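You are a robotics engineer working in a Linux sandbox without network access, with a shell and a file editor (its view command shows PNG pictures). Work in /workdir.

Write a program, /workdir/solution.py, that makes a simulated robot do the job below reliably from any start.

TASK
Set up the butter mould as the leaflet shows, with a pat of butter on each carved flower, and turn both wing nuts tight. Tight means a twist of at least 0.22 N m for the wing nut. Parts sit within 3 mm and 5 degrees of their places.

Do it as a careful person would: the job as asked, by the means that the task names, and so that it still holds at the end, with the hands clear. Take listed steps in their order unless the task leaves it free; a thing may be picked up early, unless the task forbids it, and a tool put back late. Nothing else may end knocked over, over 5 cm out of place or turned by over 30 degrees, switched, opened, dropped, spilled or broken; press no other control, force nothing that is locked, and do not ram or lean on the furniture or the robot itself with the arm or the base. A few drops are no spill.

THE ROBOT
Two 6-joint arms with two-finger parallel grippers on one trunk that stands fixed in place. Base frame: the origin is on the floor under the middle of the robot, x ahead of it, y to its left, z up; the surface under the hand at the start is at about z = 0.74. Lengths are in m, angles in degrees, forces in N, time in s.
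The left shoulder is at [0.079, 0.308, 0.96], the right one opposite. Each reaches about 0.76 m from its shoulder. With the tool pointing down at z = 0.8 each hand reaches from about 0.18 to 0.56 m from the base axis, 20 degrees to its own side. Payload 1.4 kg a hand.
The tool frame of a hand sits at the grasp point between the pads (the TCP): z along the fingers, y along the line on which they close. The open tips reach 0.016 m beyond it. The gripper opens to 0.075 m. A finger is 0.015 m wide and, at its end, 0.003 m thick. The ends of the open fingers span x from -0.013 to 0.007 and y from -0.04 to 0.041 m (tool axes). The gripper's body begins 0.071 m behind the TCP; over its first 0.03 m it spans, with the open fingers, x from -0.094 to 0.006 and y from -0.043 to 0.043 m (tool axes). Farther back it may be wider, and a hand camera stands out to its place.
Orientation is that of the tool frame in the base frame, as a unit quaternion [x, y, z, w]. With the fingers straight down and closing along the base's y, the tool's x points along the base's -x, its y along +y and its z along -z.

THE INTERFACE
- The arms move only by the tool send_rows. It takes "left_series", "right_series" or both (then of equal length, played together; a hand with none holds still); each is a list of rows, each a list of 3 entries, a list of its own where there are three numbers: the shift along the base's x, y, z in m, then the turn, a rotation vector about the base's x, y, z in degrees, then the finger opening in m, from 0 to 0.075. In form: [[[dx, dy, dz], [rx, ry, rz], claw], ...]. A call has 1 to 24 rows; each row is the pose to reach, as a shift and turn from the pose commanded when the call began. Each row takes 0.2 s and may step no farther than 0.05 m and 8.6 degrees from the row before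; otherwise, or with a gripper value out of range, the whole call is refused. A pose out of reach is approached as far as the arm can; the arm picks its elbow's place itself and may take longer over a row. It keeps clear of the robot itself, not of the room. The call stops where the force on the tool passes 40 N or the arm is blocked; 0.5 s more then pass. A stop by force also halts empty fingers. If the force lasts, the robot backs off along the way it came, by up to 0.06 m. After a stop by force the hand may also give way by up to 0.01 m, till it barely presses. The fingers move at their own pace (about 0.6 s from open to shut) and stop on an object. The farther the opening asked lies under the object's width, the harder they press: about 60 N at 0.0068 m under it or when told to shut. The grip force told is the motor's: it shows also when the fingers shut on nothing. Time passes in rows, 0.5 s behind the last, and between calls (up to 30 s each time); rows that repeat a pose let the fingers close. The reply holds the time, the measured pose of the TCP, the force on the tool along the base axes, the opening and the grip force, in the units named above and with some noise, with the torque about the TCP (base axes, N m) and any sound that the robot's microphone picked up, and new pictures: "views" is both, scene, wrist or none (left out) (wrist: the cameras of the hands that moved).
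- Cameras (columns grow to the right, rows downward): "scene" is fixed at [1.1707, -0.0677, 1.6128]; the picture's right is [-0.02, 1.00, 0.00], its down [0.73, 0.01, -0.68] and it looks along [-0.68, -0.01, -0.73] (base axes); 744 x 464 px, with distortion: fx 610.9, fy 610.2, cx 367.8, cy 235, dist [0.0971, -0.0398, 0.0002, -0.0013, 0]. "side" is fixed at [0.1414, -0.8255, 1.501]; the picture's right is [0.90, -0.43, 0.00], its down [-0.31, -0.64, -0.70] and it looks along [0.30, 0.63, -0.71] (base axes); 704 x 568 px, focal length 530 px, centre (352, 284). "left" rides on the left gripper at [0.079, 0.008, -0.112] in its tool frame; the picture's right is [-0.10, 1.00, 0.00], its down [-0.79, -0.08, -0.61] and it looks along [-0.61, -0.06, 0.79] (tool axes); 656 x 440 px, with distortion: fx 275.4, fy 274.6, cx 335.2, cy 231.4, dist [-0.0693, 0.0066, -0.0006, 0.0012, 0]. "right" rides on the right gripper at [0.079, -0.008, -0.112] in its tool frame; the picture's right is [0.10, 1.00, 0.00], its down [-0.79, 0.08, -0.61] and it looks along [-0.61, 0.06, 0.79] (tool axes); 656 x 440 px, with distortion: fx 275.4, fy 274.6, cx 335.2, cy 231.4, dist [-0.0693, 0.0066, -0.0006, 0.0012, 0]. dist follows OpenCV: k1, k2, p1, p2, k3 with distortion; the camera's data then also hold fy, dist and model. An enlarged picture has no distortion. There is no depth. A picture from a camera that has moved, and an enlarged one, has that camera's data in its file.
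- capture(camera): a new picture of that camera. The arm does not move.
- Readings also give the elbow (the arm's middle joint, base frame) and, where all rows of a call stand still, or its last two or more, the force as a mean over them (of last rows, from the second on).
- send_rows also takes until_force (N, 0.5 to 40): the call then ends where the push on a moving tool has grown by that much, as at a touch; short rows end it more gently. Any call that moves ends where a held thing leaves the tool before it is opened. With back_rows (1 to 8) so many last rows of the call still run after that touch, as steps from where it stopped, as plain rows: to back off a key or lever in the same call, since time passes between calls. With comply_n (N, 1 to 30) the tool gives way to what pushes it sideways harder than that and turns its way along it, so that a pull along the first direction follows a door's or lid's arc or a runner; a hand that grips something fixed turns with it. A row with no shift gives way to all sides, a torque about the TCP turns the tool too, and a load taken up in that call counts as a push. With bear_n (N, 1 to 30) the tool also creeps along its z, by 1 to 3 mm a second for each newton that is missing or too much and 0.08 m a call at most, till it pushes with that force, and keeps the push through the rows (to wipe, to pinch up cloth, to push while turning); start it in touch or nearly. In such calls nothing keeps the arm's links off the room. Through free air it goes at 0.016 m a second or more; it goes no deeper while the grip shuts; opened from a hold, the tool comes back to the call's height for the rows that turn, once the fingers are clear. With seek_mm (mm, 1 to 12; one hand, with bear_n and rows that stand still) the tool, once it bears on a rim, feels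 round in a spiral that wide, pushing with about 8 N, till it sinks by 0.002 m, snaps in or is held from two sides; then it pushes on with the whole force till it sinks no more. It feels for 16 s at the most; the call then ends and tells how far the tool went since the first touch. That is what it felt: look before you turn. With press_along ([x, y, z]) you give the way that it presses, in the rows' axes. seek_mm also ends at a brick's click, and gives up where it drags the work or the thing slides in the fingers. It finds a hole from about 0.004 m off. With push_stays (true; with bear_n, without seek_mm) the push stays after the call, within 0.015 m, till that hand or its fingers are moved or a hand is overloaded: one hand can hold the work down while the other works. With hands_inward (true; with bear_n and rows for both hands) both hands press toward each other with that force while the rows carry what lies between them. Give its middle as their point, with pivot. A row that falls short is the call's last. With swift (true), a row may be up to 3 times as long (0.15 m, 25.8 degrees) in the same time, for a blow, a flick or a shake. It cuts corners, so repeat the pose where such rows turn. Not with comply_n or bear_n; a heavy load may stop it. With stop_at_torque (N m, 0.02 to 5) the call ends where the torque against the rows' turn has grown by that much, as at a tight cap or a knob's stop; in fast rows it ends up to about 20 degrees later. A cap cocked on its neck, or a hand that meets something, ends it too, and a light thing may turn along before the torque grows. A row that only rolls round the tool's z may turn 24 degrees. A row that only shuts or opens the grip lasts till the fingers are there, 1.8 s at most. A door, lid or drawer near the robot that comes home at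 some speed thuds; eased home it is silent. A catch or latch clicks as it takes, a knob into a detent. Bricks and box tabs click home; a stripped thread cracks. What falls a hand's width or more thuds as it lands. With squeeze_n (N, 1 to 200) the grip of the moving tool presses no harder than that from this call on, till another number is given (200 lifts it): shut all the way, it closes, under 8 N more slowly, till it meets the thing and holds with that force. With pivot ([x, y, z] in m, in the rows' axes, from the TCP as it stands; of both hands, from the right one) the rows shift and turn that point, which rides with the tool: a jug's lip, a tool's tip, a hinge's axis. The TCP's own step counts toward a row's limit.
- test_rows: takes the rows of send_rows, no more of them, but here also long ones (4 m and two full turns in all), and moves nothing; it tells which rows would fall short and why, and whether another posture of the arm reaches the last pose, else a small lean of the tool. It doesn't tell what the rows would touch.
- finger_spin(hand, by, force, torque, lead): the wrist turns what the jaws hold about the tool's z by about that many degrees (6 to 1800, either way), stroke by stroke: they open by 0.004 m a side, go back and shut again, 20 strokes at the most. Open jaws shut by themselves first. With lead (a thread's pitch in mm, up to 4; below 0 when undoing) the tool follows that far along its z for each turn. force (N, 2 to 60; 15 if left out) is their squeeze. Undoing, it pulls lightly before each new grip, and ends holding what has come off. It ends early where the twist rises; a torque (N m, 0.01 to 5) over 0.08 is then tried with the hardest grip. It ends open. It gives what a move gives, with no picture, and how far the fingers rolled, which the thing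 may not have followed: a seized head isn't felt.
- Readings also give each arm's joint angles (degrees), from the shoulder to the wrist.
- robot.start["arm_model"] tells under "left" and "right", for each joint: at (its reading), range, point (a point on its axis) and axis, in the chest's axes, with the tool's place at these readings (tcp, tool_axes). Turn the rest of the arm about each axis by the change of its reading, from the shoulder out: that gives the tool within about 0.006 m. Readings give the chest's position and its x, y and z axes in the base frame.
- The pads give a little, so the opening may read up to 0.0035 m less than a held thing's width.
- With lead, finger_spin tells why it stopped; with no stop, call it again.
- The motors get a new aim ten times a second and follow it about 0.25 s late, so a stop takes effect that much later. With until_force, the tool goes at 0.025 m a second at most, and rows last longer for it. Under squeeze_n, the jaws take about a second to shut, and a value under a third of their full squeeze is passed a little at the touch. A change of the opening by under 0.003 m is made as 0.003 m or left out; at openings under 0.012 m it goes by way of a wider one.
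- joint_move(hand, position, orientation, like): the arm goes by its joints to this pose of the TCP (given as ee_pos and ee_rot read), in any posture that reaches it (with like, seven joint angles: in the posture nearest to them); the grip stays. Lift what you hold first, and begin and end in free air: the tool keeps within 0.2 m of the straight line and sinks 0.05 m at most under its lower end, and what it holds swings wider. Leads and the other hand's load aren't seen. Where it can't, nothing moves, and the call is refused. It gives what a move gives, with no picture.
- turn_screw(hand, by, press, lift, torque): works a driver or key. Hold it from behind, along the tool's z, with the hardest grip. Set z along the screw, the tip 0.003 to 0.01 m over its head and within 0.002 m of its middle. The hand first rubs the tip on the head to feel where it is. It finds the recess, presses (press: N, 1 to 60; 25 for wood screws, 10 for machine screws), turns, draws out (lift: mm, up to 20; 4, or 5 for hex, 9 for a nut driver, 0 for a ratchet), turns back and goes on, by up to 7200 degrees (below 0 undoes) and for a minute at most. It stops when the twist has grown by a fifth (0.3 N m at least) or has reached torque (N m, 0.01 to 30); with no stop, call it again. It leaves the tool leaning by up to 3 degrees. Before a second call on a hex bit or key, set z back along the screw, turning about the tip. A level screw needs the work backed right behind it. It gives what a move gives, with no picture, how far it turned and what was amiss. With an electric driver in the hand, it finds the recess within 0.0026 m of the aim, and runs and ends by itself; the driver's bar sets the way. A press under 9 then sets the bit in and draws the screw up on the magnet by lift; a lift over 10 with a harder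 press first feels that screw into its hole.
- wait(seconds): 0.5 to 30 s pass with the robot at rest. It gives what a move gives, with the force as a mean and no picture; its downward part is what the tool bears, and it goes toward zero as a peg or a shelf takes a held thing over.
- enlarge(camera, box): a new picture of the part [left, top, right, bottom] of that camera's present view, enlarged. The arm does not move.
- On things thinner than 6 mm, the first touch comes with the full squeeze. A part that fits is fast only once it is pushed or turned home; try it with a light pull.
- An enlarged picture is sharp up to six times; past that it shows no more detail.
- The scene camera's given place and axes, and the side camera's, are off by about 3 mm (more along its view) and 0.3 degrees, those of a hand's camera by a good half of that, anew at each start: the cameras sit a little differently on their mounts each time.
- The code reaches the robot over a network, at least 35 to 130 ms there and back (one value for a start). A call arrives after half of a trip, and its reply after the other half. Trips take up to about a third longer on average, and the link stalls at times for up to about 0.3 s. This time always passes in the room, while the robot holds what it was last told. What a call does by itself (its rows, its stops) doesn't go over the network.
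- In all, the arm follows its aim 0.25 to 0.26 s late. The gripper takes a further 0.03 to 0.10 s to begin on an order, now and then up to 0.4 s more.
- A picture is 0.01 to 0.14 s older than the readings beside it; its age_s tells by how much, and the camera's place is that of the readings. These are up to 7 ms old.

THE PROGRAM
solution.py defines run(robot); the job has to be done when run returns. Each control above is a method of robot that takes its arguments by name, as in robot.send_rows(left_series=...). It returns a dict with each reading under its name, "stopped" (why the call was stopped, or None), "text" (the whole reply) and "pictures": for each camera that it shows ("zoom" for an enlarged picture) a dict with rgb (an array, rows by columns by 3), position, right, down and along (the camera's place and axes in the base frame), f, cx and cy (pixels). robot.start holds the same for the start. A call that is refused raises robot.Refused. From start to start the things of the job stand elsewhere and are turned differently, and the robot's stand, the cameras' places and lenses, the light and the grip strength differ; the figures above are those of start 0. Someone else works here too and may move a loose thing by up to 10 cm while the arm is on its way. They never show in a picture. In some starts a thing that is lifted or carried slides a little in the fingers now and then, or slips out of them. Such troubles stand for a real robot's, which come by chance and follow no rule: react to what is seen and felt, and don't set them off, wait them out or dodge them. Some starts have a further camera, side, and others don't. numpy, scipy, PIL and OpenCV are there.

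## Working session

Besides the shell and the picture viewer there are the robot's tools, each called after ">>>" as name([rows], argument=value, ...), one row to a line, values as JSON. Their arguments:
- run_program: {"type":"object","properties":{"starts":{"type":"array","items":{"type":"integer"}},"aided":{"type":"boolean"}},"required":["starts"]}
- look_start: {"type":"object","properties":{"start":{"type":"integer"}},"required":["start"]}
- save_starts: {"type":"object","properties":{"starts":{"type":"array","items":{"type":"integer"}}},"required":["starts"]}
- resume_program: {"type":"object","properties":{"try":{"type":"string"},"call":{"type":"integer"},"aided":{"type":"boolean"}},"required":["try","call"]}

Start 0 reads:
clock: 0.0
left_ee_pos: [0.2938, 0.4139, 0.9896]
left_ee_rot: [-0.001, 1.0, 0.005, 0.002]
left_force: [0.3, 0.5, -0.3]
left_ft_torque: [0.01, 0.03, -0.02]
left_width: 0.075
left_grasp_force: 0.2
left_joint angles: [-22.1, 5.8, 0.0, 96.3, 77.5, 90.5, -22.0]
left_elbow: [0.103, 0.3169, 1.223]
right_ee_pos: [0.3442, -0.2808, 0.9646]
right_ee_rot: [0.001, 1.0, 0.002, -0.005]
right_force: [0.0, 0.6, 0.1]
right_ft_torque: [0.0, 0.01, 0.0]
right_width: 0.075
right_grasp_force: 0.0
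right_joint angles: [3.3, 13.0, 0.0, 93.7, 73.9, 89.8, 3.3]
right_elbow: [0.1391, -0.2961, 1.217]
chest position: [-0.0001, -0.0001, 0.9601]
chest axes: [[1.0, -0.0004, 0.0], [0.0004, 1.0, 0.0], [0.0, 0.0, 1.0]]
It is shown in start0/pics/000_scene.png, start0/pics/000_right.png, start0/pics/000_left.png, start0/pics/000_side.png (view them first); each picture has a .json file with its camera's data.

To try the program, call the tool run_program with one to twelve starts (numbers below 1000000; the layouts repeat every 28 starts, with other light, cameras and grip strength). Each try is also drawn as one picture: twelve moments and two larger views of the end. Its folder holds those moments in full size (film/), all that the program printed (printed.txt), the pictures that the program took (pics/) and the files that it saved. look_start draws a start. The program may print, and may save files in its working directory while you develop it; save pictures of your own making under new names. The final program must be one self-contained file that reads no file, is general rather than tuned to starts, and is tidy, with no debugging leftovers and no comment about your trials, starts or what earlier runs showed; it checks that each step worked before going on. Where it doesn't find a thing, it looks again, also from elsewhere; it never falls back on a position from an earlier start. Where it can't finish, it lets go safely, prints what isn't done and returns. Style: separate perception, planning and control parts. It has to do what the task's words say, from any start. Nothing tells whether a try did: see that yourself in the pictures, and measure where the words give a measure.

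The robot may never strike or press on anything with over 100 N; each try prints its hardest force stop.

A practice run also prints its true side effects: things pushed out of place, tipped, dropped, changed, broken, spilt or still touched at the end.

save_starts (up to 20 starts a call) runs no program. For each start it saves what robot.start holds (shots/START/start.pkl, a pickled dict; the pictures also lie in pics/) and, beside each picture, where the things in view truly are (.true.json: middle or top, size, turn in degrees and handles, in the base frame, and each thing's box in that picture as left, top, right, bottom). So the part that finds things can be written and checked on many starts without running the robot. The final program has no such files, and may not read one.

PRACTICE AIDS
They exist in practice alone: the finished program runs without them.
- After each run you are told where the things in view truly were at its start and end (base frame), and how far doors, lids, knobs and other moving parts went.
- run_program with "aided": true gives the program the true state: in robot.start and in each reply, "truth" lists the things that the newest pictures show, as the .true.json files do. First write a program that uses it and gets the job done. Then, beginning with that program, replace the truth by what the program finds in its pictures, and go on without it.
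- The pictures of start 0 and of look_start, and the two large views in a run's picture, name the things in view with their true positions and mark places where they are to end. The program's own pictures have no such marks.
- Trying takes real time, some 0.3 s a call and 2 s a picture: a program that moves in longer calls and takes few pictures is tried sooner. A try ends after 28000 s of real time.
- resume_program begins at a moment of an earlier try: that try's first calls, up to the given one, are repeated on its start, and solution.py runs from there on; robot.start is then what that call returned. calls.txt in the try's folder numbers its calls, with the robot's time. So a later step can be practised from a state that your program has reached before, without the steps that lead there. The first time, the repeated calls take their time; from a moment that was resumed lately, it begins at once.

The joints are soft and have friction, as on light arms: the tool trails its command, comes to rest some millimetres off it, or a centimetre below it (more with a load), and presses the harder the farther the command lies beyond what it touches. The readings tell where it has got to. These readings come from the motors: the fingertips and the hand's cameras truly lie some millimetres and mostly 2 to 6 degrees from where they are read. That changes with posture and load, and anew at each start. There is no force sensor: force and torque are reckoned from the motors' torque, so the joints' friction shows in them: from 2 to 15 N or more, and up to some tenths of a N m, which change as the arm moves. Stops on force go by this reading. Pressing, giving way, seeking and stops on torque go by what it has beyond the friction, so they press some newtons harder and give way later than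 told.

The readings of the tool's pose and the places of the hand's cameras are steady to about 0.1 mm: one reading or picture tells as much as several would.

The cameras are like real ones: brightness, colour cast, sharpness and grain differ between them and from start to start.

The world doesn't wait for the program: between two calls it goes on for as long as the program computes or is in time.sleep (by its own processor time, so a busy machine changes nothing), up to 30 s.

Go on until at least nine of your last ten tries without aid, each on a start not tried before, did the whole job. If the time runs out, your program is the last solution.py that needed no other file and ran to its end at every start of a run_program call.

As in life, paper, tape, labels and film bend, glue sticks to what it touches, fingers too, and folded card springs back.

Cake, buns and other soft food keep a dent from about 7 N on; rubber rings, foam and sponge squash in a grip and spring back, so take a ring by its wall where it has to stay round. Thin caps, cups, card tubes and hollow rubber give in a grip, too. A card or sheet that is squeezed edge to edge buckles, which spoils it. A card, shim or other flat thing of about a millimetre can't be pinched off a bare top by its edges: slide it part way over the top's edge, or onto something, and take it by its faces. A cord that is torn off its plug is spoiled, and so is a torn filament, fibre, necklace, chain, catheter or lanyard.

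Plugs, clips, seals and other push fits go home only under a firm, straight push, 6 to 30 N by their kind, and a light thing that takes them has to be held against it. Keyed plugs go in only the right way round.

```bash
cd /workdir; ls -laR . | head -50; for f in start0/pics/*.json; do echo $f; cat $f; echo; done; nproc; free -g; python3 -V; pip list 2>/dev/null
```

```text
.:
total 16
drwxr-xr-x  4 agent agent 4096 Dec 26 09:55 .
drwxr-xr-x 22 root  root  4096 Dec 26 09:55 ..
drwxr-xr-x  2 agent agent 4096 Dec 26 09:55 pics
drwxr-xr-x  3 agent agent 4096 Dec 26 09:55 start0

./pics:
total 8
drwxr-xr-x 2 agent agent 4096 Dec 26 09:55 .
drwxr-xr-x 4 agent agent 4096 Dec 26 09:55 ..

./start0:
total 12
drwxr-xr-x 3 agent agent 4096 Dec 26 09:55 .
drwxr-xr-x 4 agent agent 4096 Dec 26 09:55 ..
drwxr-xr-x 2 agent agent 4096 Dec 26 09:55 pics

./start0/pics:
total 1936
drwxr-xr-x 2 agent agent   4096 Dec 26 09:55 .
drwxr-xr-x 3 agent agent   4096 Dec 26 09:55 ..
-rw-r--r-- 1 agent agent    277 Jan  1  1970 000_left.json
-rw-r--r-- 1 agent agent 444815 Jan  1  1970 000_left.png
-rw-r--r-- 1 agent agent    278 Jan  1  1970 000_right.json
-rw-r--r-- 1 agent agent 409005 Jan  1  1970 000_right.png
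-rw-r--r-- 1 agent agent    278 Jan  1  1970 000_scene.json
-rw-r--r-- 1 agent agent 491609 Jan  1  1970 000_scene.png
-rw-r--r-- 1 agent agent    196 Jan  1  1970 000_side.json
-rw-r--r-- 1 agent agent 605960 Jan  1  1970 000_side.png
start0/pics/000_left.json
{"position": [0.2138, 0.4219, 1.103], "right": [0.0976, 0.9952, 0.0106], "down": [0.7847, -0.0835, 0.6142], "along": [0.6121, -0.0516, -0.7891], "f": 275.4, "cx": 335.2, "cy": 231.4, "fy": 274.6, "dist": [-0.0693, 0.0066, -0.0006, 0.0012, 0], "model": "radial", "age_s": 0.067}
start0/pics/000_right.json
{"position": [0.2664, -0.2889, 1.0779], "right": [-0.0949, 0.9955, 0.0036], "down": [0.7926, 0.0734, 0.6053], "along": [0.6022, 0.0604, -0.7961], "f": 275.4, "cx": 335.2, "cy": 231.4, "fy": 274.6, "dist": [-0.0693, 0.0066, -0.0006, 0.0012, 0], "model": "radial", "age_s": 0.074}
start0/pics/000_scene.json
{"position": [1.1707, -0.0677, 1.6128], "right": [-0.0181, 0.9998, 0.0], "down": [0.7295, 0.0132, -0.6838], "along": [-0.6837, -0.0124, -0.7297], "f": 610.9, "cx": 367.8, "cy": 235.0, "fy": 610.2, "dist": [0.0971, -0.0398, 0.0002, -0.0013, 0], "model": "radial", "age_s": 0.086}
start0/pics/000_side.json
{"position": [0.1414, -0.8255, 1.501], "right": [0.9015, -0.4328, 0.0], "down": [-0.3082, -0.642, -0.702], "along": [0.3038, 0.6328, -0.7122], "f": 530.4, "cx": 352.0, "cy": 284.0, "age_s": 0.084}
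2
               total        used        free      shared  buff/cache   available
Mem:               3           0           3           0           0           3
Swap:              0           0           0
Python 3.13.15
```

View /workdir/start0/pics/000_scene.png

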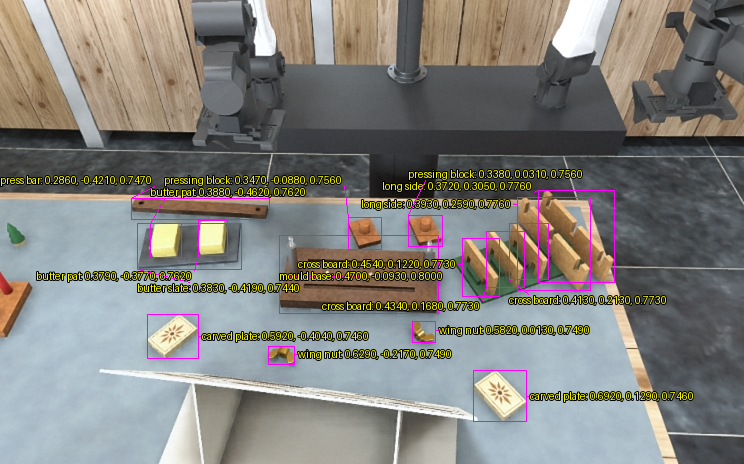

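View /workdir/start0/pics/000_right.png

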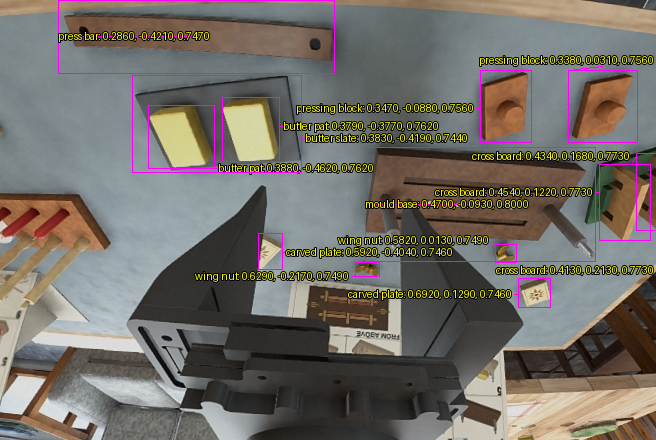

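View /workdir/start0/pics/000_left.png

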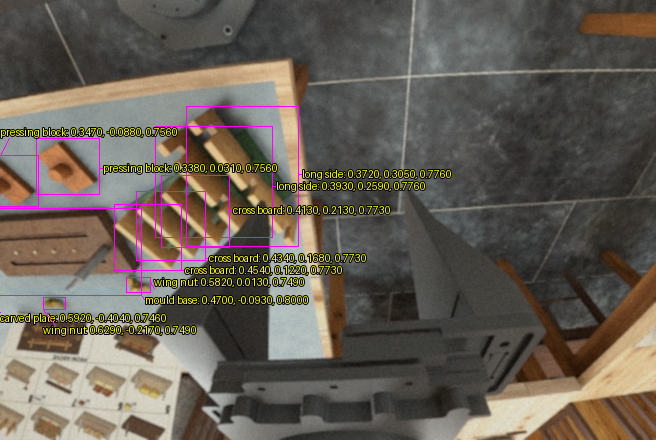

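View /workdir/start0/pics/000_side.png

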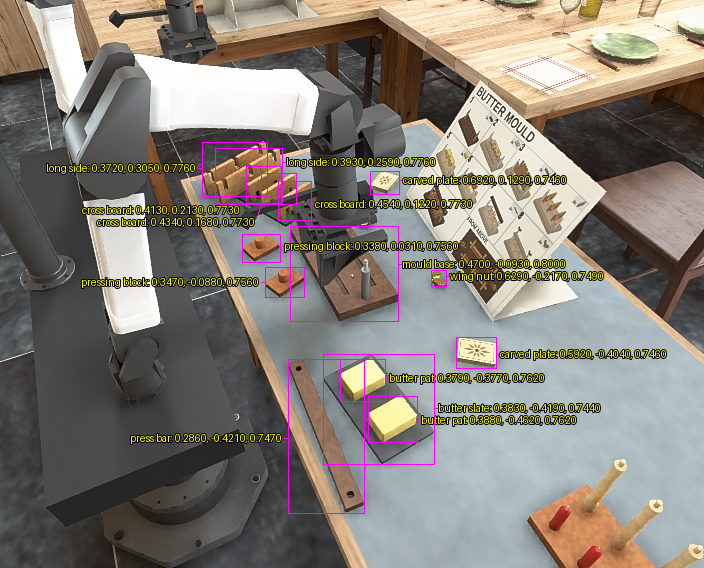

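>>> save_starts(starts=[0,1,2,3,4,5,6,7,8,9,10,11,12,13,14,15,16,17,18,19])

```text
shots/0: start.pkl, pics/000_scene.true.json, pics/000_right.true.json, pics/000_left.true.json, pics/000_side.true.json
shots/1: start.pkl, pics/000_scene.true.json, pics/000_right.true.json, pics/000_left.true.json, pics/000_side.true.json
shots/2: start.pkl, pics/000_scene.true.json, pics/000_right.true.json, pics/000_left.true.json, pics/000_side.true.json
shots/3: start.pkl, pics/000_scene.true.json, pics/000_right.true.json, pics/000_left.true.json, pics/000_side.true.json
shots/4: start.pkl, pics/000_scene.true.json, pics/000_right.true.json, pics/000_left.true.json, pics/000_side.true.json
shots/5: start.pkl, pics/000_scene.true.json, pics/000_right.true.json, pics/000_left.true.json, pics/000_side.true.json
shots/6: start.pkl, pics/000_scene.true.json, pics/000_right.true.json, pics/000_left.true.json, pics/000_side.true.json
shots/7: start.pkl, pics/000_scene.true.json, pics/000_right.true.json, pics/000_left.true.json, pics/000_side.true.json
shots/8: start.pkl, pics/000_scene.true.json, pics/000_right.true.json, pics/000_left.true.json, pics/000_side.true.json
shots/9: start.pkl, pics/000_scene.true.json, pics/000_right.true.json, pics/000_left.true.json, pics/000_side.true.json
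shots/10: start.pkl, pics/000_scene.true.json, pics/000_right.true.json, pics/000_left.true.json, pics/000_side.true.json
shots/11: start.pkl, pics/000_scene.true.json, pics/000_right.true.json, pics/000_left.true.json, pics/000_side.true.json
shots/12: start.pkl, pics/000_scene.true.json, pics/000_right.true.json, pics/000_left.true.json, pics/000_side.true.json
shots/13: start.pkl, pics/000_scene.true.json, pics/000_right.true.json, pics/000_left.true.json, pics/000_side.true.json
shots/14: start.pkl, pics/000_scene.true.json, pics/000_right.true.json, pics/000_left.true.json, pics/000_side.true.json
shots/15: start.pkl, pics/000_scene.true.json, pics/000_right.true.json, pics/000_left.true.json, pics/000_side.true.json
shots/16: start.pkl, pics/000_scene.true.json, pics/000_right.true.json, pics/000_left.true.json, pics/000_side.true.json
shots/17: start.pkl, pics/000_scene.true.json, pics/000_right.true.json, pics/000_left.true.json, pics/000_side.true.json
shots/18: start.pkl, pics/000_scene.true.json, pics/000_right.true.json, pics/000_left.true.json, pics/000_side.true.json
shots/19: start.pkl, pics/000_scene.true.json, pics/000_right.true.json, pics/000_left.true.json, pics/000_side.true.json
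```

>>> look_start(start=1)

```text
clock: 0.0
left_ee_pos: [0.3469, 0.2713, 0.9698]
left_ee_rot: [0.0, 1.0, 0.002, 0.001]
left_force: [-0.1, 0.1, 0.1]
left_ft_torque: [-0.03, 0.01, 0.03]
left_width: 0.075
left_grasp_force: 0.0
left_joint angles: [5.0, 13.0, 0.0, 92.4, 74.5, 90.2, 5.1]
left_elbow: [0.139, 0.2929, 1.2169]
right_ee_pos: [0.2711, -0.0247, 0.9694]
right_ee_rot: [-0.001, 1.0, 0.001, -0.002]
right_force: [-0.3, 0.2, -0.4]
right_ft_torque: [0.0, 0.01, -0.01]
right_width: 0.075
right_grasp_force: 0.1
right_joint angles: [47.1, 23.1, 0.0, 79.1, 77.9, 89.8, 47.0]
right_elbow: [0.144, -0.2102, 1.203]
chest position: [0.0001, -0.0, 0.96]
chest axes: [[1.0, -0.0004, 0.0], [0.0004, 1.0, 0.0], [0.0, 0.0, 1.0]]
pictures: runs/002_start1/pics/000_scene.png, runs/002_start1/pics/000_right.png, runs/002_start1/pics/000_left.png, runs/002_start1/pics/000_side.png
```

```bash
cd /workdir; ls shots/0 shots/0/pics; cat shots/0/pics/000_scene.true.json; echo; python3 -c "
import pickle
d=pickle.load(open('shots/0/start.pkl','rb'))
for k,v in d.items():
    if k=='pictures':
        for c,p in v.items():
            print(c,{a:(b if a!='rgb' else b.shape) for a,b in p.items()})
    else: print(k,repr(v))
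"; python3 -c "
import numpy, scipy, cv2, PIL; print(numpy.__version__, scipy.__version__, cv2.__version__, PIL.__version__)"; python3 -c "import matplotlib; print(matplotlib.__version__)"; python3 -c "import torch"; python3 -c "import sklearn"; python3 -c "import numba"; which gcc g++ cc clang
```

```text
shots/0:
pics
start.pkl

shots/0/pics:
000_left.json
000_left.png
000_left.true.json
000_right.json
000_right.png
000_right.true.json
000_scene.json
000_scene.png
000_scene.true.json
000_side.json
000_side.png
000_side.true.json
{"time_s": 0.0, "things": [{"name": "mould base", "centre": [0.47, -0.093, 0.8], "size": [0.274, 0.124, 0.12], "yaw": -92.0, "tilt": 0, "foot_top_z": [0.74, 0.86], "box": [279, 235, 438, 313]}, {"name": "long side", "centre": [0.372, 0.305, 0.776], "size": [0.196, 0.01, 0.056], "yaw": 24.0, "tilt": 0, "foot_top_z": [0.748, 0.804], "box": [538, 190, 614, 282]}, {"name": "long side", "centre": [0.393, 0.259, 0.776], "size": [0.196, 0.01, 0.056], "yaw": 24.0, "tilt": 0, "foot_top_z": [0.748, 0.804], "box": [517, 197, 590, 290]}, {"name": "cross board", "centre": [0.413, 0.213, 0.773], "size": [0.1, 0.01, 0.05], "yaw": 24.0, "tilt": 0, "foot_top_z": [0.748, 0.798], "box": [509, 223, 548, 279]}, {"name": "cross board", "centre": [0.434, 0.168, 0.773], "size": [0.1, 0.01, 0.05], "yaw": 24.0, "tilt": 0, "foot_top_z": [0.748, 0.798], "box": [486, 231, 524, 287]}, {"name": "cross board", "centre": [0.454, 0.122, 0.773], "size": [0.1, 0.01, 0.05], "yaw": 24.0, "tilt": 0, "foot_top_z": [0.748, 0.798], "box": [462, 238, 499, 296]}, {"name": "carved plate", "centre": [0.692, 0.129, 0.746], "size": [0.066, 0.046, 0.012], "yaw": -144.0, "tilt": 0, "foot_top_z": [0.74, 0.752], "box": [473, 370, 526, 421]}, {"name": "butter pat", "centre": [0.379, -0.377, 0.762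], "size": [0.064, 0.044, 0.028], "yaw": 6.0, "tilt": 0, "foot_top_z": [0.748, 0.776], "box": [198, 220, 227, 255]}, {"name": "pressing block", "centre": [0.338, 0.031, 0.756], "size": [0.066, 0.046, 0.032], "yaw": 16.0, "tilt": 0, "foot_top_z": [0.74, 0.772], "box": [408, 215, 442, 246]}, {"name": "carved plate", "centre": [0.592, -0.404, 0.746], "size": [0.066, 0.046, 0.012], "yaw": 141.0, "tilt": 0, "foot_top_z": [0.74, 0.752], "box": [147, 314, 198, 358]}, {"name": "butter pat", "centre": [0.388, -0.462, 0.762], "size": [0.064, 0.044, 0.028], "yaw": 6.0, "tilt": 0, "foot_top_z": [0.748, 0.776], "box": [150, 223, 181, 257]}, {"name": "pressing block", "centre": [0.347, -0.088, 0.756], "size": [0.066, 0.046, 0.032], "yaw": -159.0, "tilt": 0, "foot_top_z": [0.74, 0.772], "box": [348, 217, 381, 249]}, {"name": "press bar", "centre": [0.286, -0.421, 0.747], "size": [0.27, 0.028, 0.014], "yaw": -93.0, "tilt": 0, "foot_top_z": [0.74, 0.754], "box": [131, 198, 269, 219]}, {"name": "wing nut", "centre": [0.582, 0.013, 0.749], "size": [0.046, 0.018, 0.023], "yaw": -137.0, "tilt": 90, "foot_top_z": [0.74, 0.758], "box": [412, 321, 435, 342]}, {"name": "wing nut", "centre": [0.629, -0.217, 0.749], "size": [0.046, 0.018, 0.023], "yaw": 76.0, "tilt": 90, "foot_top_z": [0.74, 0.758], "box": [268, 346, 294, 364]}, {"name": "butter slate", "centre": [0.383, -0.419, 0.744], "size": [0.18, 0.1, 0.008], "yaw": -84.0, "tilt": 0, "foot_top_z": [0.74, 0.748], "box": [137, 223, 241, 269]}]}
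stopped None
text 'clock: 0.0\nleft_ee_pos: [0.2938, 0.4139, 0.9896]\nleft_ee_rot: [-0.001, 1.0, 0.005, 0.002]\nleft_force: [0.3, 0.5, -0.3]\nleft_ft_torque: [0.01, 0.03, -0.02]\nleft_width: 0.075\nleft_grasp_force: 0.2\nleft_joint angles: [-22.1, 5.8, 0.0, 96.3, 77.5, 90.5, -22.0]\nleft_elbow: [0.103, 0.3169, 1.223]\nright_ee_pos: [0.3442, -0.2808, 0.9646]\nright_ee_rot: [0.001, 1.0, 0.002, -0.005]\nright_force: [0.0, 0.6, 0.1]\nright_ft_torque: [0.0, 0.01, 0.0]\nright_width: 0.075\nright_grasp_force: 0.0\nright_joint angles: [3.3, 13.0, 0.0, 93.7, 73.9, 89.8, 3.3]\nright_elbow: [0.1391, -0.2961, 1.217]\nchest position: [-0.0001, -0.0001, 0.9601]\nchest axes: [[1.0, -0.0004, 0.0], [0.0004, 1.0, 0.0], [0.0, 0.0, 1.0]]'
clock 0.0
left_ee_pos [0.2938, 0.4139, 0.9896]
left_ee_rot [-0.001, 1.0, 0.005, 0.002]
left_force [0.3, 0.5, -0.3]
left_ft_torque [0.01, 0.03, -0.02]
left_width 0.075
left_grasp_force 0.2
left_joint angles [-22.1, 5.8, 0.0, 96.3, 77.5, 90.5, -22.0]
left_elbow [0.103, 0.3169, 1.223]
right_ee_pos [0.3442, -0.2808, 0.9646]
right_ee_rot [0.001, 1.0, 0.002, -0.005]
right_force [0.0, 0.6, 0.1]
right_ft_torque [0.0, 0.01, 0.0]
right_width 0.075
right_grasp_force 0.0
right_joint angles [3.3, 13.0, 0.0, 93.7, 73.9, 89.8, 3.3]
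right_elbow [0.1391, -0.2961, 1.217]
chest position [-0.0001, -0.0001, 0.9601]
chest axes [[1.0, -0.0004, 0.0], [0.0004, 1.0, 0.0], [0.0, 0.0, 1.0]]
scene {'position': array([ 1.1707, -0.0677,  1.6128]), 'right': array([-0.0181,  0.9998,  0.    ]), 'down': array([ 0.7295,  0.0132, -0.6838]), 'along': array([-0.6837, -0.0124, -0.7297]), 'f': 610.9, 'cx': 367.8, 'cy': 235.0, 'fy': 610.2, 'dist': array([ 0.0971, -0.0398,  0.0002, -0.0013,  0.    ]), 'model': 'radial', 'age_s': 0.086, 'rgb': (464, 744, 3)}
right {'position': array([ 0.2664, -0.2889,  1.0779]), 'right': array([-0.0949,  0.9955,  0.0036]), 'down': array([0.7926, 0.0734, 0.6053]), 'along': array([ 0.6022,  0.0604, -0.7961]), 'f': 275.4, 'cx': 335.2, 'cy': 231.4, 'fy': 274.6, 'dist': array([-0.0693,  0.0066, -0.0006,  0.0012,  0.    ]), 'model': 'radial', 'age_s': 0.074, 'rgb': (440, 656, 3)}
left {'position': array([0.2138, 0.4219, 1.103 ]), 'right': array([0.0976, 0.9952, 0.0106]), 'down': array([ 0.7847, -0.0835,  0.6142]), 'along': array([ 0.6121, -0.0516, -0.7891]), 'f': 275.4, 'cx': 335.2, 'cy': 231.4, 'fy': 274.6, 'dist': array([-0.0693,  0.0066, -0.0006,  0.0012,  0.    ]), 'model': 'radial', 'age_s': 0.067, 'rgb': (440, 656, 3)}
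side {'position': array([ 0.1414, -0.8255,  1.501 ]), 'right': array([ 0.9015, -0.4328,  0.    ]), 'down': array([-0.3082, -0.642 , -0.702 ]), 'along': array([ 0.3038,  0.6328, -0.7122]), 'f': 530.4, 'cx': 352.0, 'cy': 284.0, 'age_s': 0.084, 'rgb': (568, 704, 3)}
arm_model {'left': {'at': [-22.11, 5.77, 0.0, 96.31, 77.53, 90.48, -22.03], 'range': [[-148.0, 173.0], [-88.0, 118.0], [0.0, 0.0], [2.0, 175.0], [-88.0, 88.0], [2.0, 178.0], [-118.0, 118.0]], 'point': [[0.06, 0.3, -0.0409], [0.0785, 0.3075, 0.0], [0.0785, 0.3075, 0.0], [0.1031, 0.3175, 0.2627], [0.3367, 0.4124, 0.27], [0.3738, 0.4275, 0.1963], [0.3373, 0.413, 0.1608]], 'axis': [[0.0, 0.0, -1.0], [-0.3763, 0.9265, 0.0], [0.0, 0.0, 0.0], [-0.3763, 0.9265, 0.0], [-0.3763, 0.9265, 0.0], [0.9265, 0.3763, 0.0067], [-0.003, -0.0103, 0.9999]], 'slides': [False, False, False, False, False, False, False], 'tcp': [0.2937, 0.4143, 0.0296], 'tool_axes': [[-1.0, -0.0014, -0.003], [-0.0014, 0.9999, 0.0103], [0.003, 0.0103, -0.9999]]}, 'right': {'at': [3.25, 12.99, 0.0, 93.68, 73.88, 89.8, 3.32], 'range': [[-148.0, 173.0], [-88.0, 118.0], [0.0, 0.0], [2.0, 175.0], [-88.0, 88.0], [2.0, 178.0], [-118.0, 118.0]], 'point': [[0.06, -0.3, -0.0409], [0.08, -0.2988, 0.0], [0.08, -0.2988, 0.0], [0.1392, -0.2955, 0.2572], [0.3907, -0.2812, 0.2444], [0.4295, -0.279, 0.1701], [0.3897, -0.2811, 0.1352]], 'axis': [[0.0, 0.0, 1.0], [-0.0568, 0.9984, 0.0], [0.0, 0.0, 0.0], [-0.0568, 0.9984, 0.0], [-0.0568, 0.9984, 0.0], [-0.9983, -0.0568, 0.0095], [-0.0097, 0.0029, -0.9999]], 'slides': [False, False, False, False, False, False, False], 'tcp': [0.3444, -0.2807, 0.0046], 'tool_axes': [[-1.0, 0.0012, 0.0097], [0.0012, 1.0, 0.0029], [-0.0097, 0.0029, -0.9999]]}}
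2.3.5 1.16.1 4.12.0 12.3.0Traceback (most recent call last):
  File "<string>", line 1, in <module>
    import matplotlib; print(matplotlib.__version__)
    ^^^^^^^^^^^^^^^^^
ModuleNotFoundError: No module named 'matplotlib'
Traceback (most recent call last):
  File "<string>", line 1, in <module>
    import torch
ModuleNotFoundError: No module named 'torch'
Traceback (most recent call last):
  File "<string>", line 1, in <module>
    import sklearn
ModuleNotFoundError: No module named 'sklearn'
Traceback (most recent call last):
  File "<string>", line 1, in <module>
    import numba
ModuleNotFoundError: No module named 'numba'
which: no gcc in (/usr/local/sbin:/usr/local/bin:/usr/sbin:/usr/bin:/sbin:/bin)
which: no g++ in (/usr/local/sbin:/usr/local/bin:/usr/sbin:/usr/bin:/sbin:/bin)
which: no cc in (/usr/local/sbin:/usr/local/bin:/usr/sbin:/usr/bin:/sbin:/bin)
which: no clang in (/usr/local/sbin:/usr/local/bin:/usr/sbin:/usr/bin:/sbin:/bin)
```

View /workdir/runs/002_start1/pics/000_scene.png

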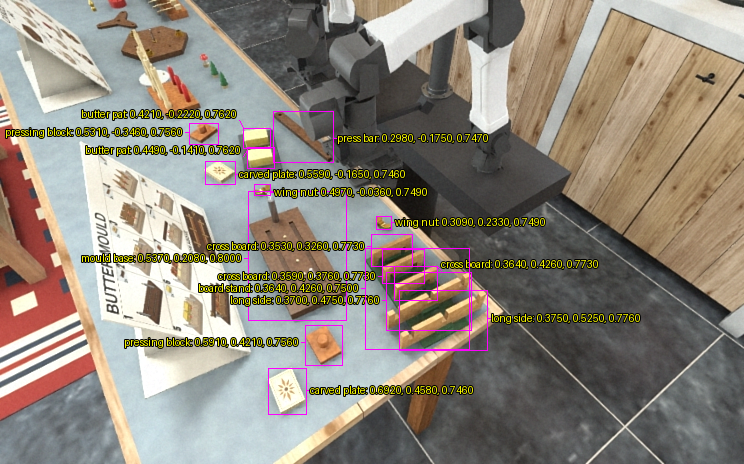

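View /workdir/runs/002_start1/pics/000_side.png

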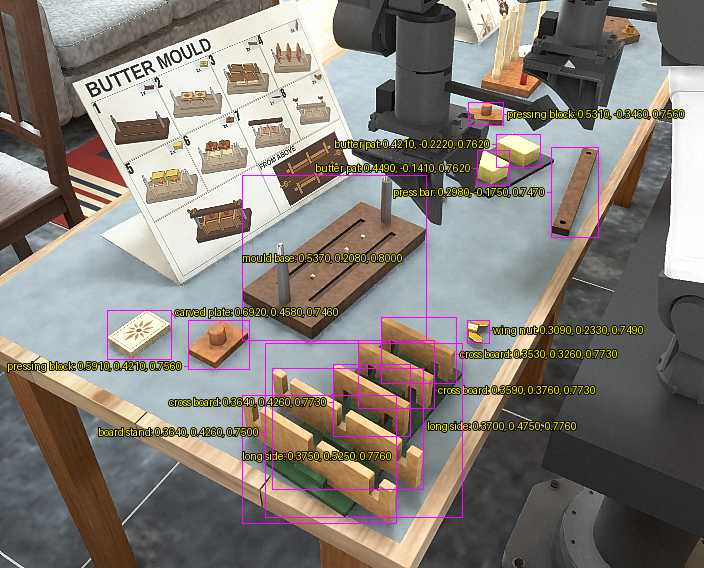

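```bash
cd /workdir; cat > solution.py <<'EOF'
import numpy as np
from PIL import Image
def run(robot):
    boxes = {'leaf_a':[70,0,230,130],'leaf_b':[190,0,350,130],'leaf_c':[110,110,270,240],'leaf_d':[230,80,360,220],'leaf_e':[160,170,280,260],
     'base':[235,170,435,345],'rack':[235,300,470,525],'parts':[100,295,260,385],'nut':[450,300,510,360],'butter':[460,90,610,245]}
    for k,b in boxes.items():
        r = robot.enlarge(camera='side', box=b)
        p = r['pictures']['zoom']
        print(k, p['rgb'].shape, {a:v for a,v in p.items() if a!='rgb'}, r.get('clock'))
        print(r['text'])
EOF
```

```text
(no output)
```

>>> run_program(starts=[1], aided=true)

```text
start 1: the program ran to its end; ended at 1 s after 10 calls; force stops 0; side effects: none; picture: runs/003_start1/film.png
truly, at the start (base frame, m): mould base middle [0.537, 0.208, 0.8], turned -97.0 degrees; long side middle [0.375, 0.525, 0.776], turned -6.0 degrees; long side middle [0.37, 0.475, 0.776], turned -6.0 degrees; cross board middle [0.364, 0.426, 0.773], turned -6.0 degrees; cross board middle [0.359, 0.376, 0.773], turned -6.0 degrees; cross board middle [0.353, 0.326, 0.773], turned -6.0 degrees; carved plate middle [0.692, 0.458, 0.746], turned -97.0 degrees; butter pat middle [0.449, -0.141, 0.762], turned -19.0 degrees; pressing block middle [0.591, 0.421, 0.756], turned 87.0 degrees; carved plate middle [0.559, -0.165, 0.746], turned -73.0 degrees; butter pat middle [0.421, -0.222, 0.762], turned -19.0 degrees; pressing block middle [0.531, -0.346, 0.756], turned 23.0 degrees; press bar middle [0.298, -0.175, 0.747], turned -84.0 degrees; wing nut middle [0.309, 0.233, 0.749], turned -83.0 degrees; wing nut middle [0.497, -0.036, 0.749], turned 0.0 degrees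; board stand middle [0.364, 0.426, 0.75], turned -96.0 degrees
truly, at the end (base frame, m): mould base middle [0.537, 0.208, 0.8], turned -97.0 degrees; long side middle [0.375, 0.525, 0.776], turned -6.0 degrees; long side middle [0.37, 0.475, 0.776], turned -6.0 degrees; cross board middle [0.364, 0.426, 0.773], turned -6.0 degrees; cross board middle [0.359, 0.376, 0.773], turned -6.0 degrees; cross board middle [0.353, 0.326, 0.773], turned -6.0 degrees; carved plate middle [0.692, 0.458, 0.746], turned -97.0 degrees; butter pat middle [0.449, -0.141, 0.762], turned -19.0 degrees; pressing block middle [0.591, 0.421, 0.756], turned 87.0 degrees; carved plate middle [0.559, -0.165, 0.746], turned -73.0 degrees; butter pat middle [0.421, -0.222, 0.762], turned -19.0 degrees; pressing block middle [0.531, -0.346, 0.756], turned 23.0 degrees; press bar middle [0.298, -0.175, 0.747], turned -84.0 degrees; wing nut middle [0.309, 0.233, 0.749], turned -83.0 degrees; wing nut middle [0.497, -0.036, 0.749], turned 0.0 degrees; board stand middle [0.364, 0.426, 0.75], turned -96.0 degrees

4.37 times; it has an f, cx and cy of its own
leaf_c (568, 704, 3) {'position': array([0.1114, 0.8979, 1.3962]), 'right': array([-0.8669, -0.4985,  0.    ]), 'down': array([-0.3214,  0.5589, -0.7644]), 'along': array([ 0.3811, -0.6626, -0.6447]), 'f': 3095.0, 'cx': 1059.8, 'cy': 760.2, 'age_s': 0.069} None
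4.37 times; it has an f, cx and cy of its own
leaf_d (568, 704, 3) {'position': array([0.1114, 0.8979, 1.3962]), 'right': array([-0.8669, -0.4985,  0.    ]), 'down': array([-0.3214,  0.5589, -0.7644]), 'along': array([ 0.3811, -0.6626, -0.6447]), 'f': 2873.9, 'cx': 583.3, 'cy': 827.7, 'age_s': 0.089} None
4.06 times; it has an f, cx and cy of its own
leaf_e (568, 704, 3) {'position': array([0.1114, 0.8979, 1.3962]), 'right': array([-0.8669, -0.4985,  0.    ]), 'down': array([-0.3214,  0.5589, -0.7644]), 'along': array([ 0.3811, -0.6626, -0.6447]), 'f': 4155.7, 'cx': 1126.4, 'cy': 688.8, 'age_s': 0.096} None
5.87 times; it has an f, cx and cy of its own
base (568, 704, 3) {'position': array([0.1114, 0.8979, 1.3962]), 'right': array([-0.8669, -0.4985,  0.    ]), 'down': array([-0.3214,  0.5589, -0.7644]), 'along': array([ 0.3811, -0.6626, -0.6447]), 'f': 2299.1, 'cx': 407.2, 'cy': 370.0, 'age_s': 0.084} None
3.25 times; it has an f, cx and cy of its own
rack (568, 704, 3) {'position': array([0.1114, 0.8979, 1.3962]), 'right': array([-0.8669, -0.4985,  0.    ]), 'down': array([-0.3214,  0.5589, -0.7644]), 'along': array([ 0.3811, -0.6626, -0.6447]), 'f': 1788.2, 'cx': 350.7, 'cy': -40.4, 'age_s': 0.094} None
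2.52 times; it has an f, cx and cy of its own
parts (568, 704, 3) {'position': array([0.1114, 0.8979, 1.3962]), 'right': array([-0.8669, -0.4985,  0.    ]), 'down': array([-0.3214,  0.5589, -0.7644]), 'along': array([ 0.3811, -0.6626, -0.6447]), 'f': 3116.8, 'cx': 1108.8, 'cy': 37.6, 'age_s': 0.092} None
4.40 times; it has an f, cx and cy of its own
nut (568, 704, 3) {'position': array([0.1114, 0.8979, 1.3962]), 'right': array([-0.8669, -0.4985,  0.    ]), 'down': array([-0.3214,  0.5589, -0.7644]), 'along': array([ 0.3811, -0.6626, -0.6447]), 'f': 6705.8, 'cx': -859.7, 'cy': -151.5, 'age_s': 0.089} None
9.47 times; it has an f, cx and cy of its own
butter (568, 704, 3) {'position': array([0.1114, 0.8979, 1.3962]), 'right': array([-0.8669, -0.4985,  0.    ]), 'down': array([-0.3214,  0.5589, -0.7644]), 'along': array([ 0.3811, -0.6626, -0.6447]), 'f': 2595.8, 'cx': -318.6, 'cy': 710.9, 'age_s': 0.099} None
3.66 times; it has an f, cx and cy of its own
```

```bash
cd /workdir; ls -R runs/003_start1; cat runs/003_start1/calls.txt
```

```text
runs/003_start1:
calls.txt
film
film.png
pics
printed.txt
solution.py

runs/003_start1/film:
00_0s.png
01_0s.png
02_0s.png
03_0s.png
04_0s.png
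05_0s.png
06_1s.png
07_1s.png
08_1s.png
09_1s.png
10_1s.png
11_1s.png

runs/003_start1/pics:
000_left.json
000_left.png
000_right.json
000_right.png
000_scene.json
000_scene.png
000_side.json
000_side.png
001_zoom.json
001_zoom.png
002_zoom.json
002_zoom.png
003_zoom.json
003_zoom.png
004_zoom.json
004_zoom.png
005_zoom.json
005_zoom.png
006_zoom.json
006_zoom.png
007_zoom.json
007_zoom.png
008_zoom.json
008_zoom.png
009_zoom.json
009_zoom.png
010_zoom.json
010_zoom.png
1 0.1 s enlarge
2 0.3 s enlarge
3 0.4 s enlarge
4 0.5 s enlarge
5 0.7 s enlarge
6 0.8 s enlarge
7 0.9 s enlarge
8 1.0 s enlarge
9 1.1 s enlarge
10 1.2 s enlarge
```

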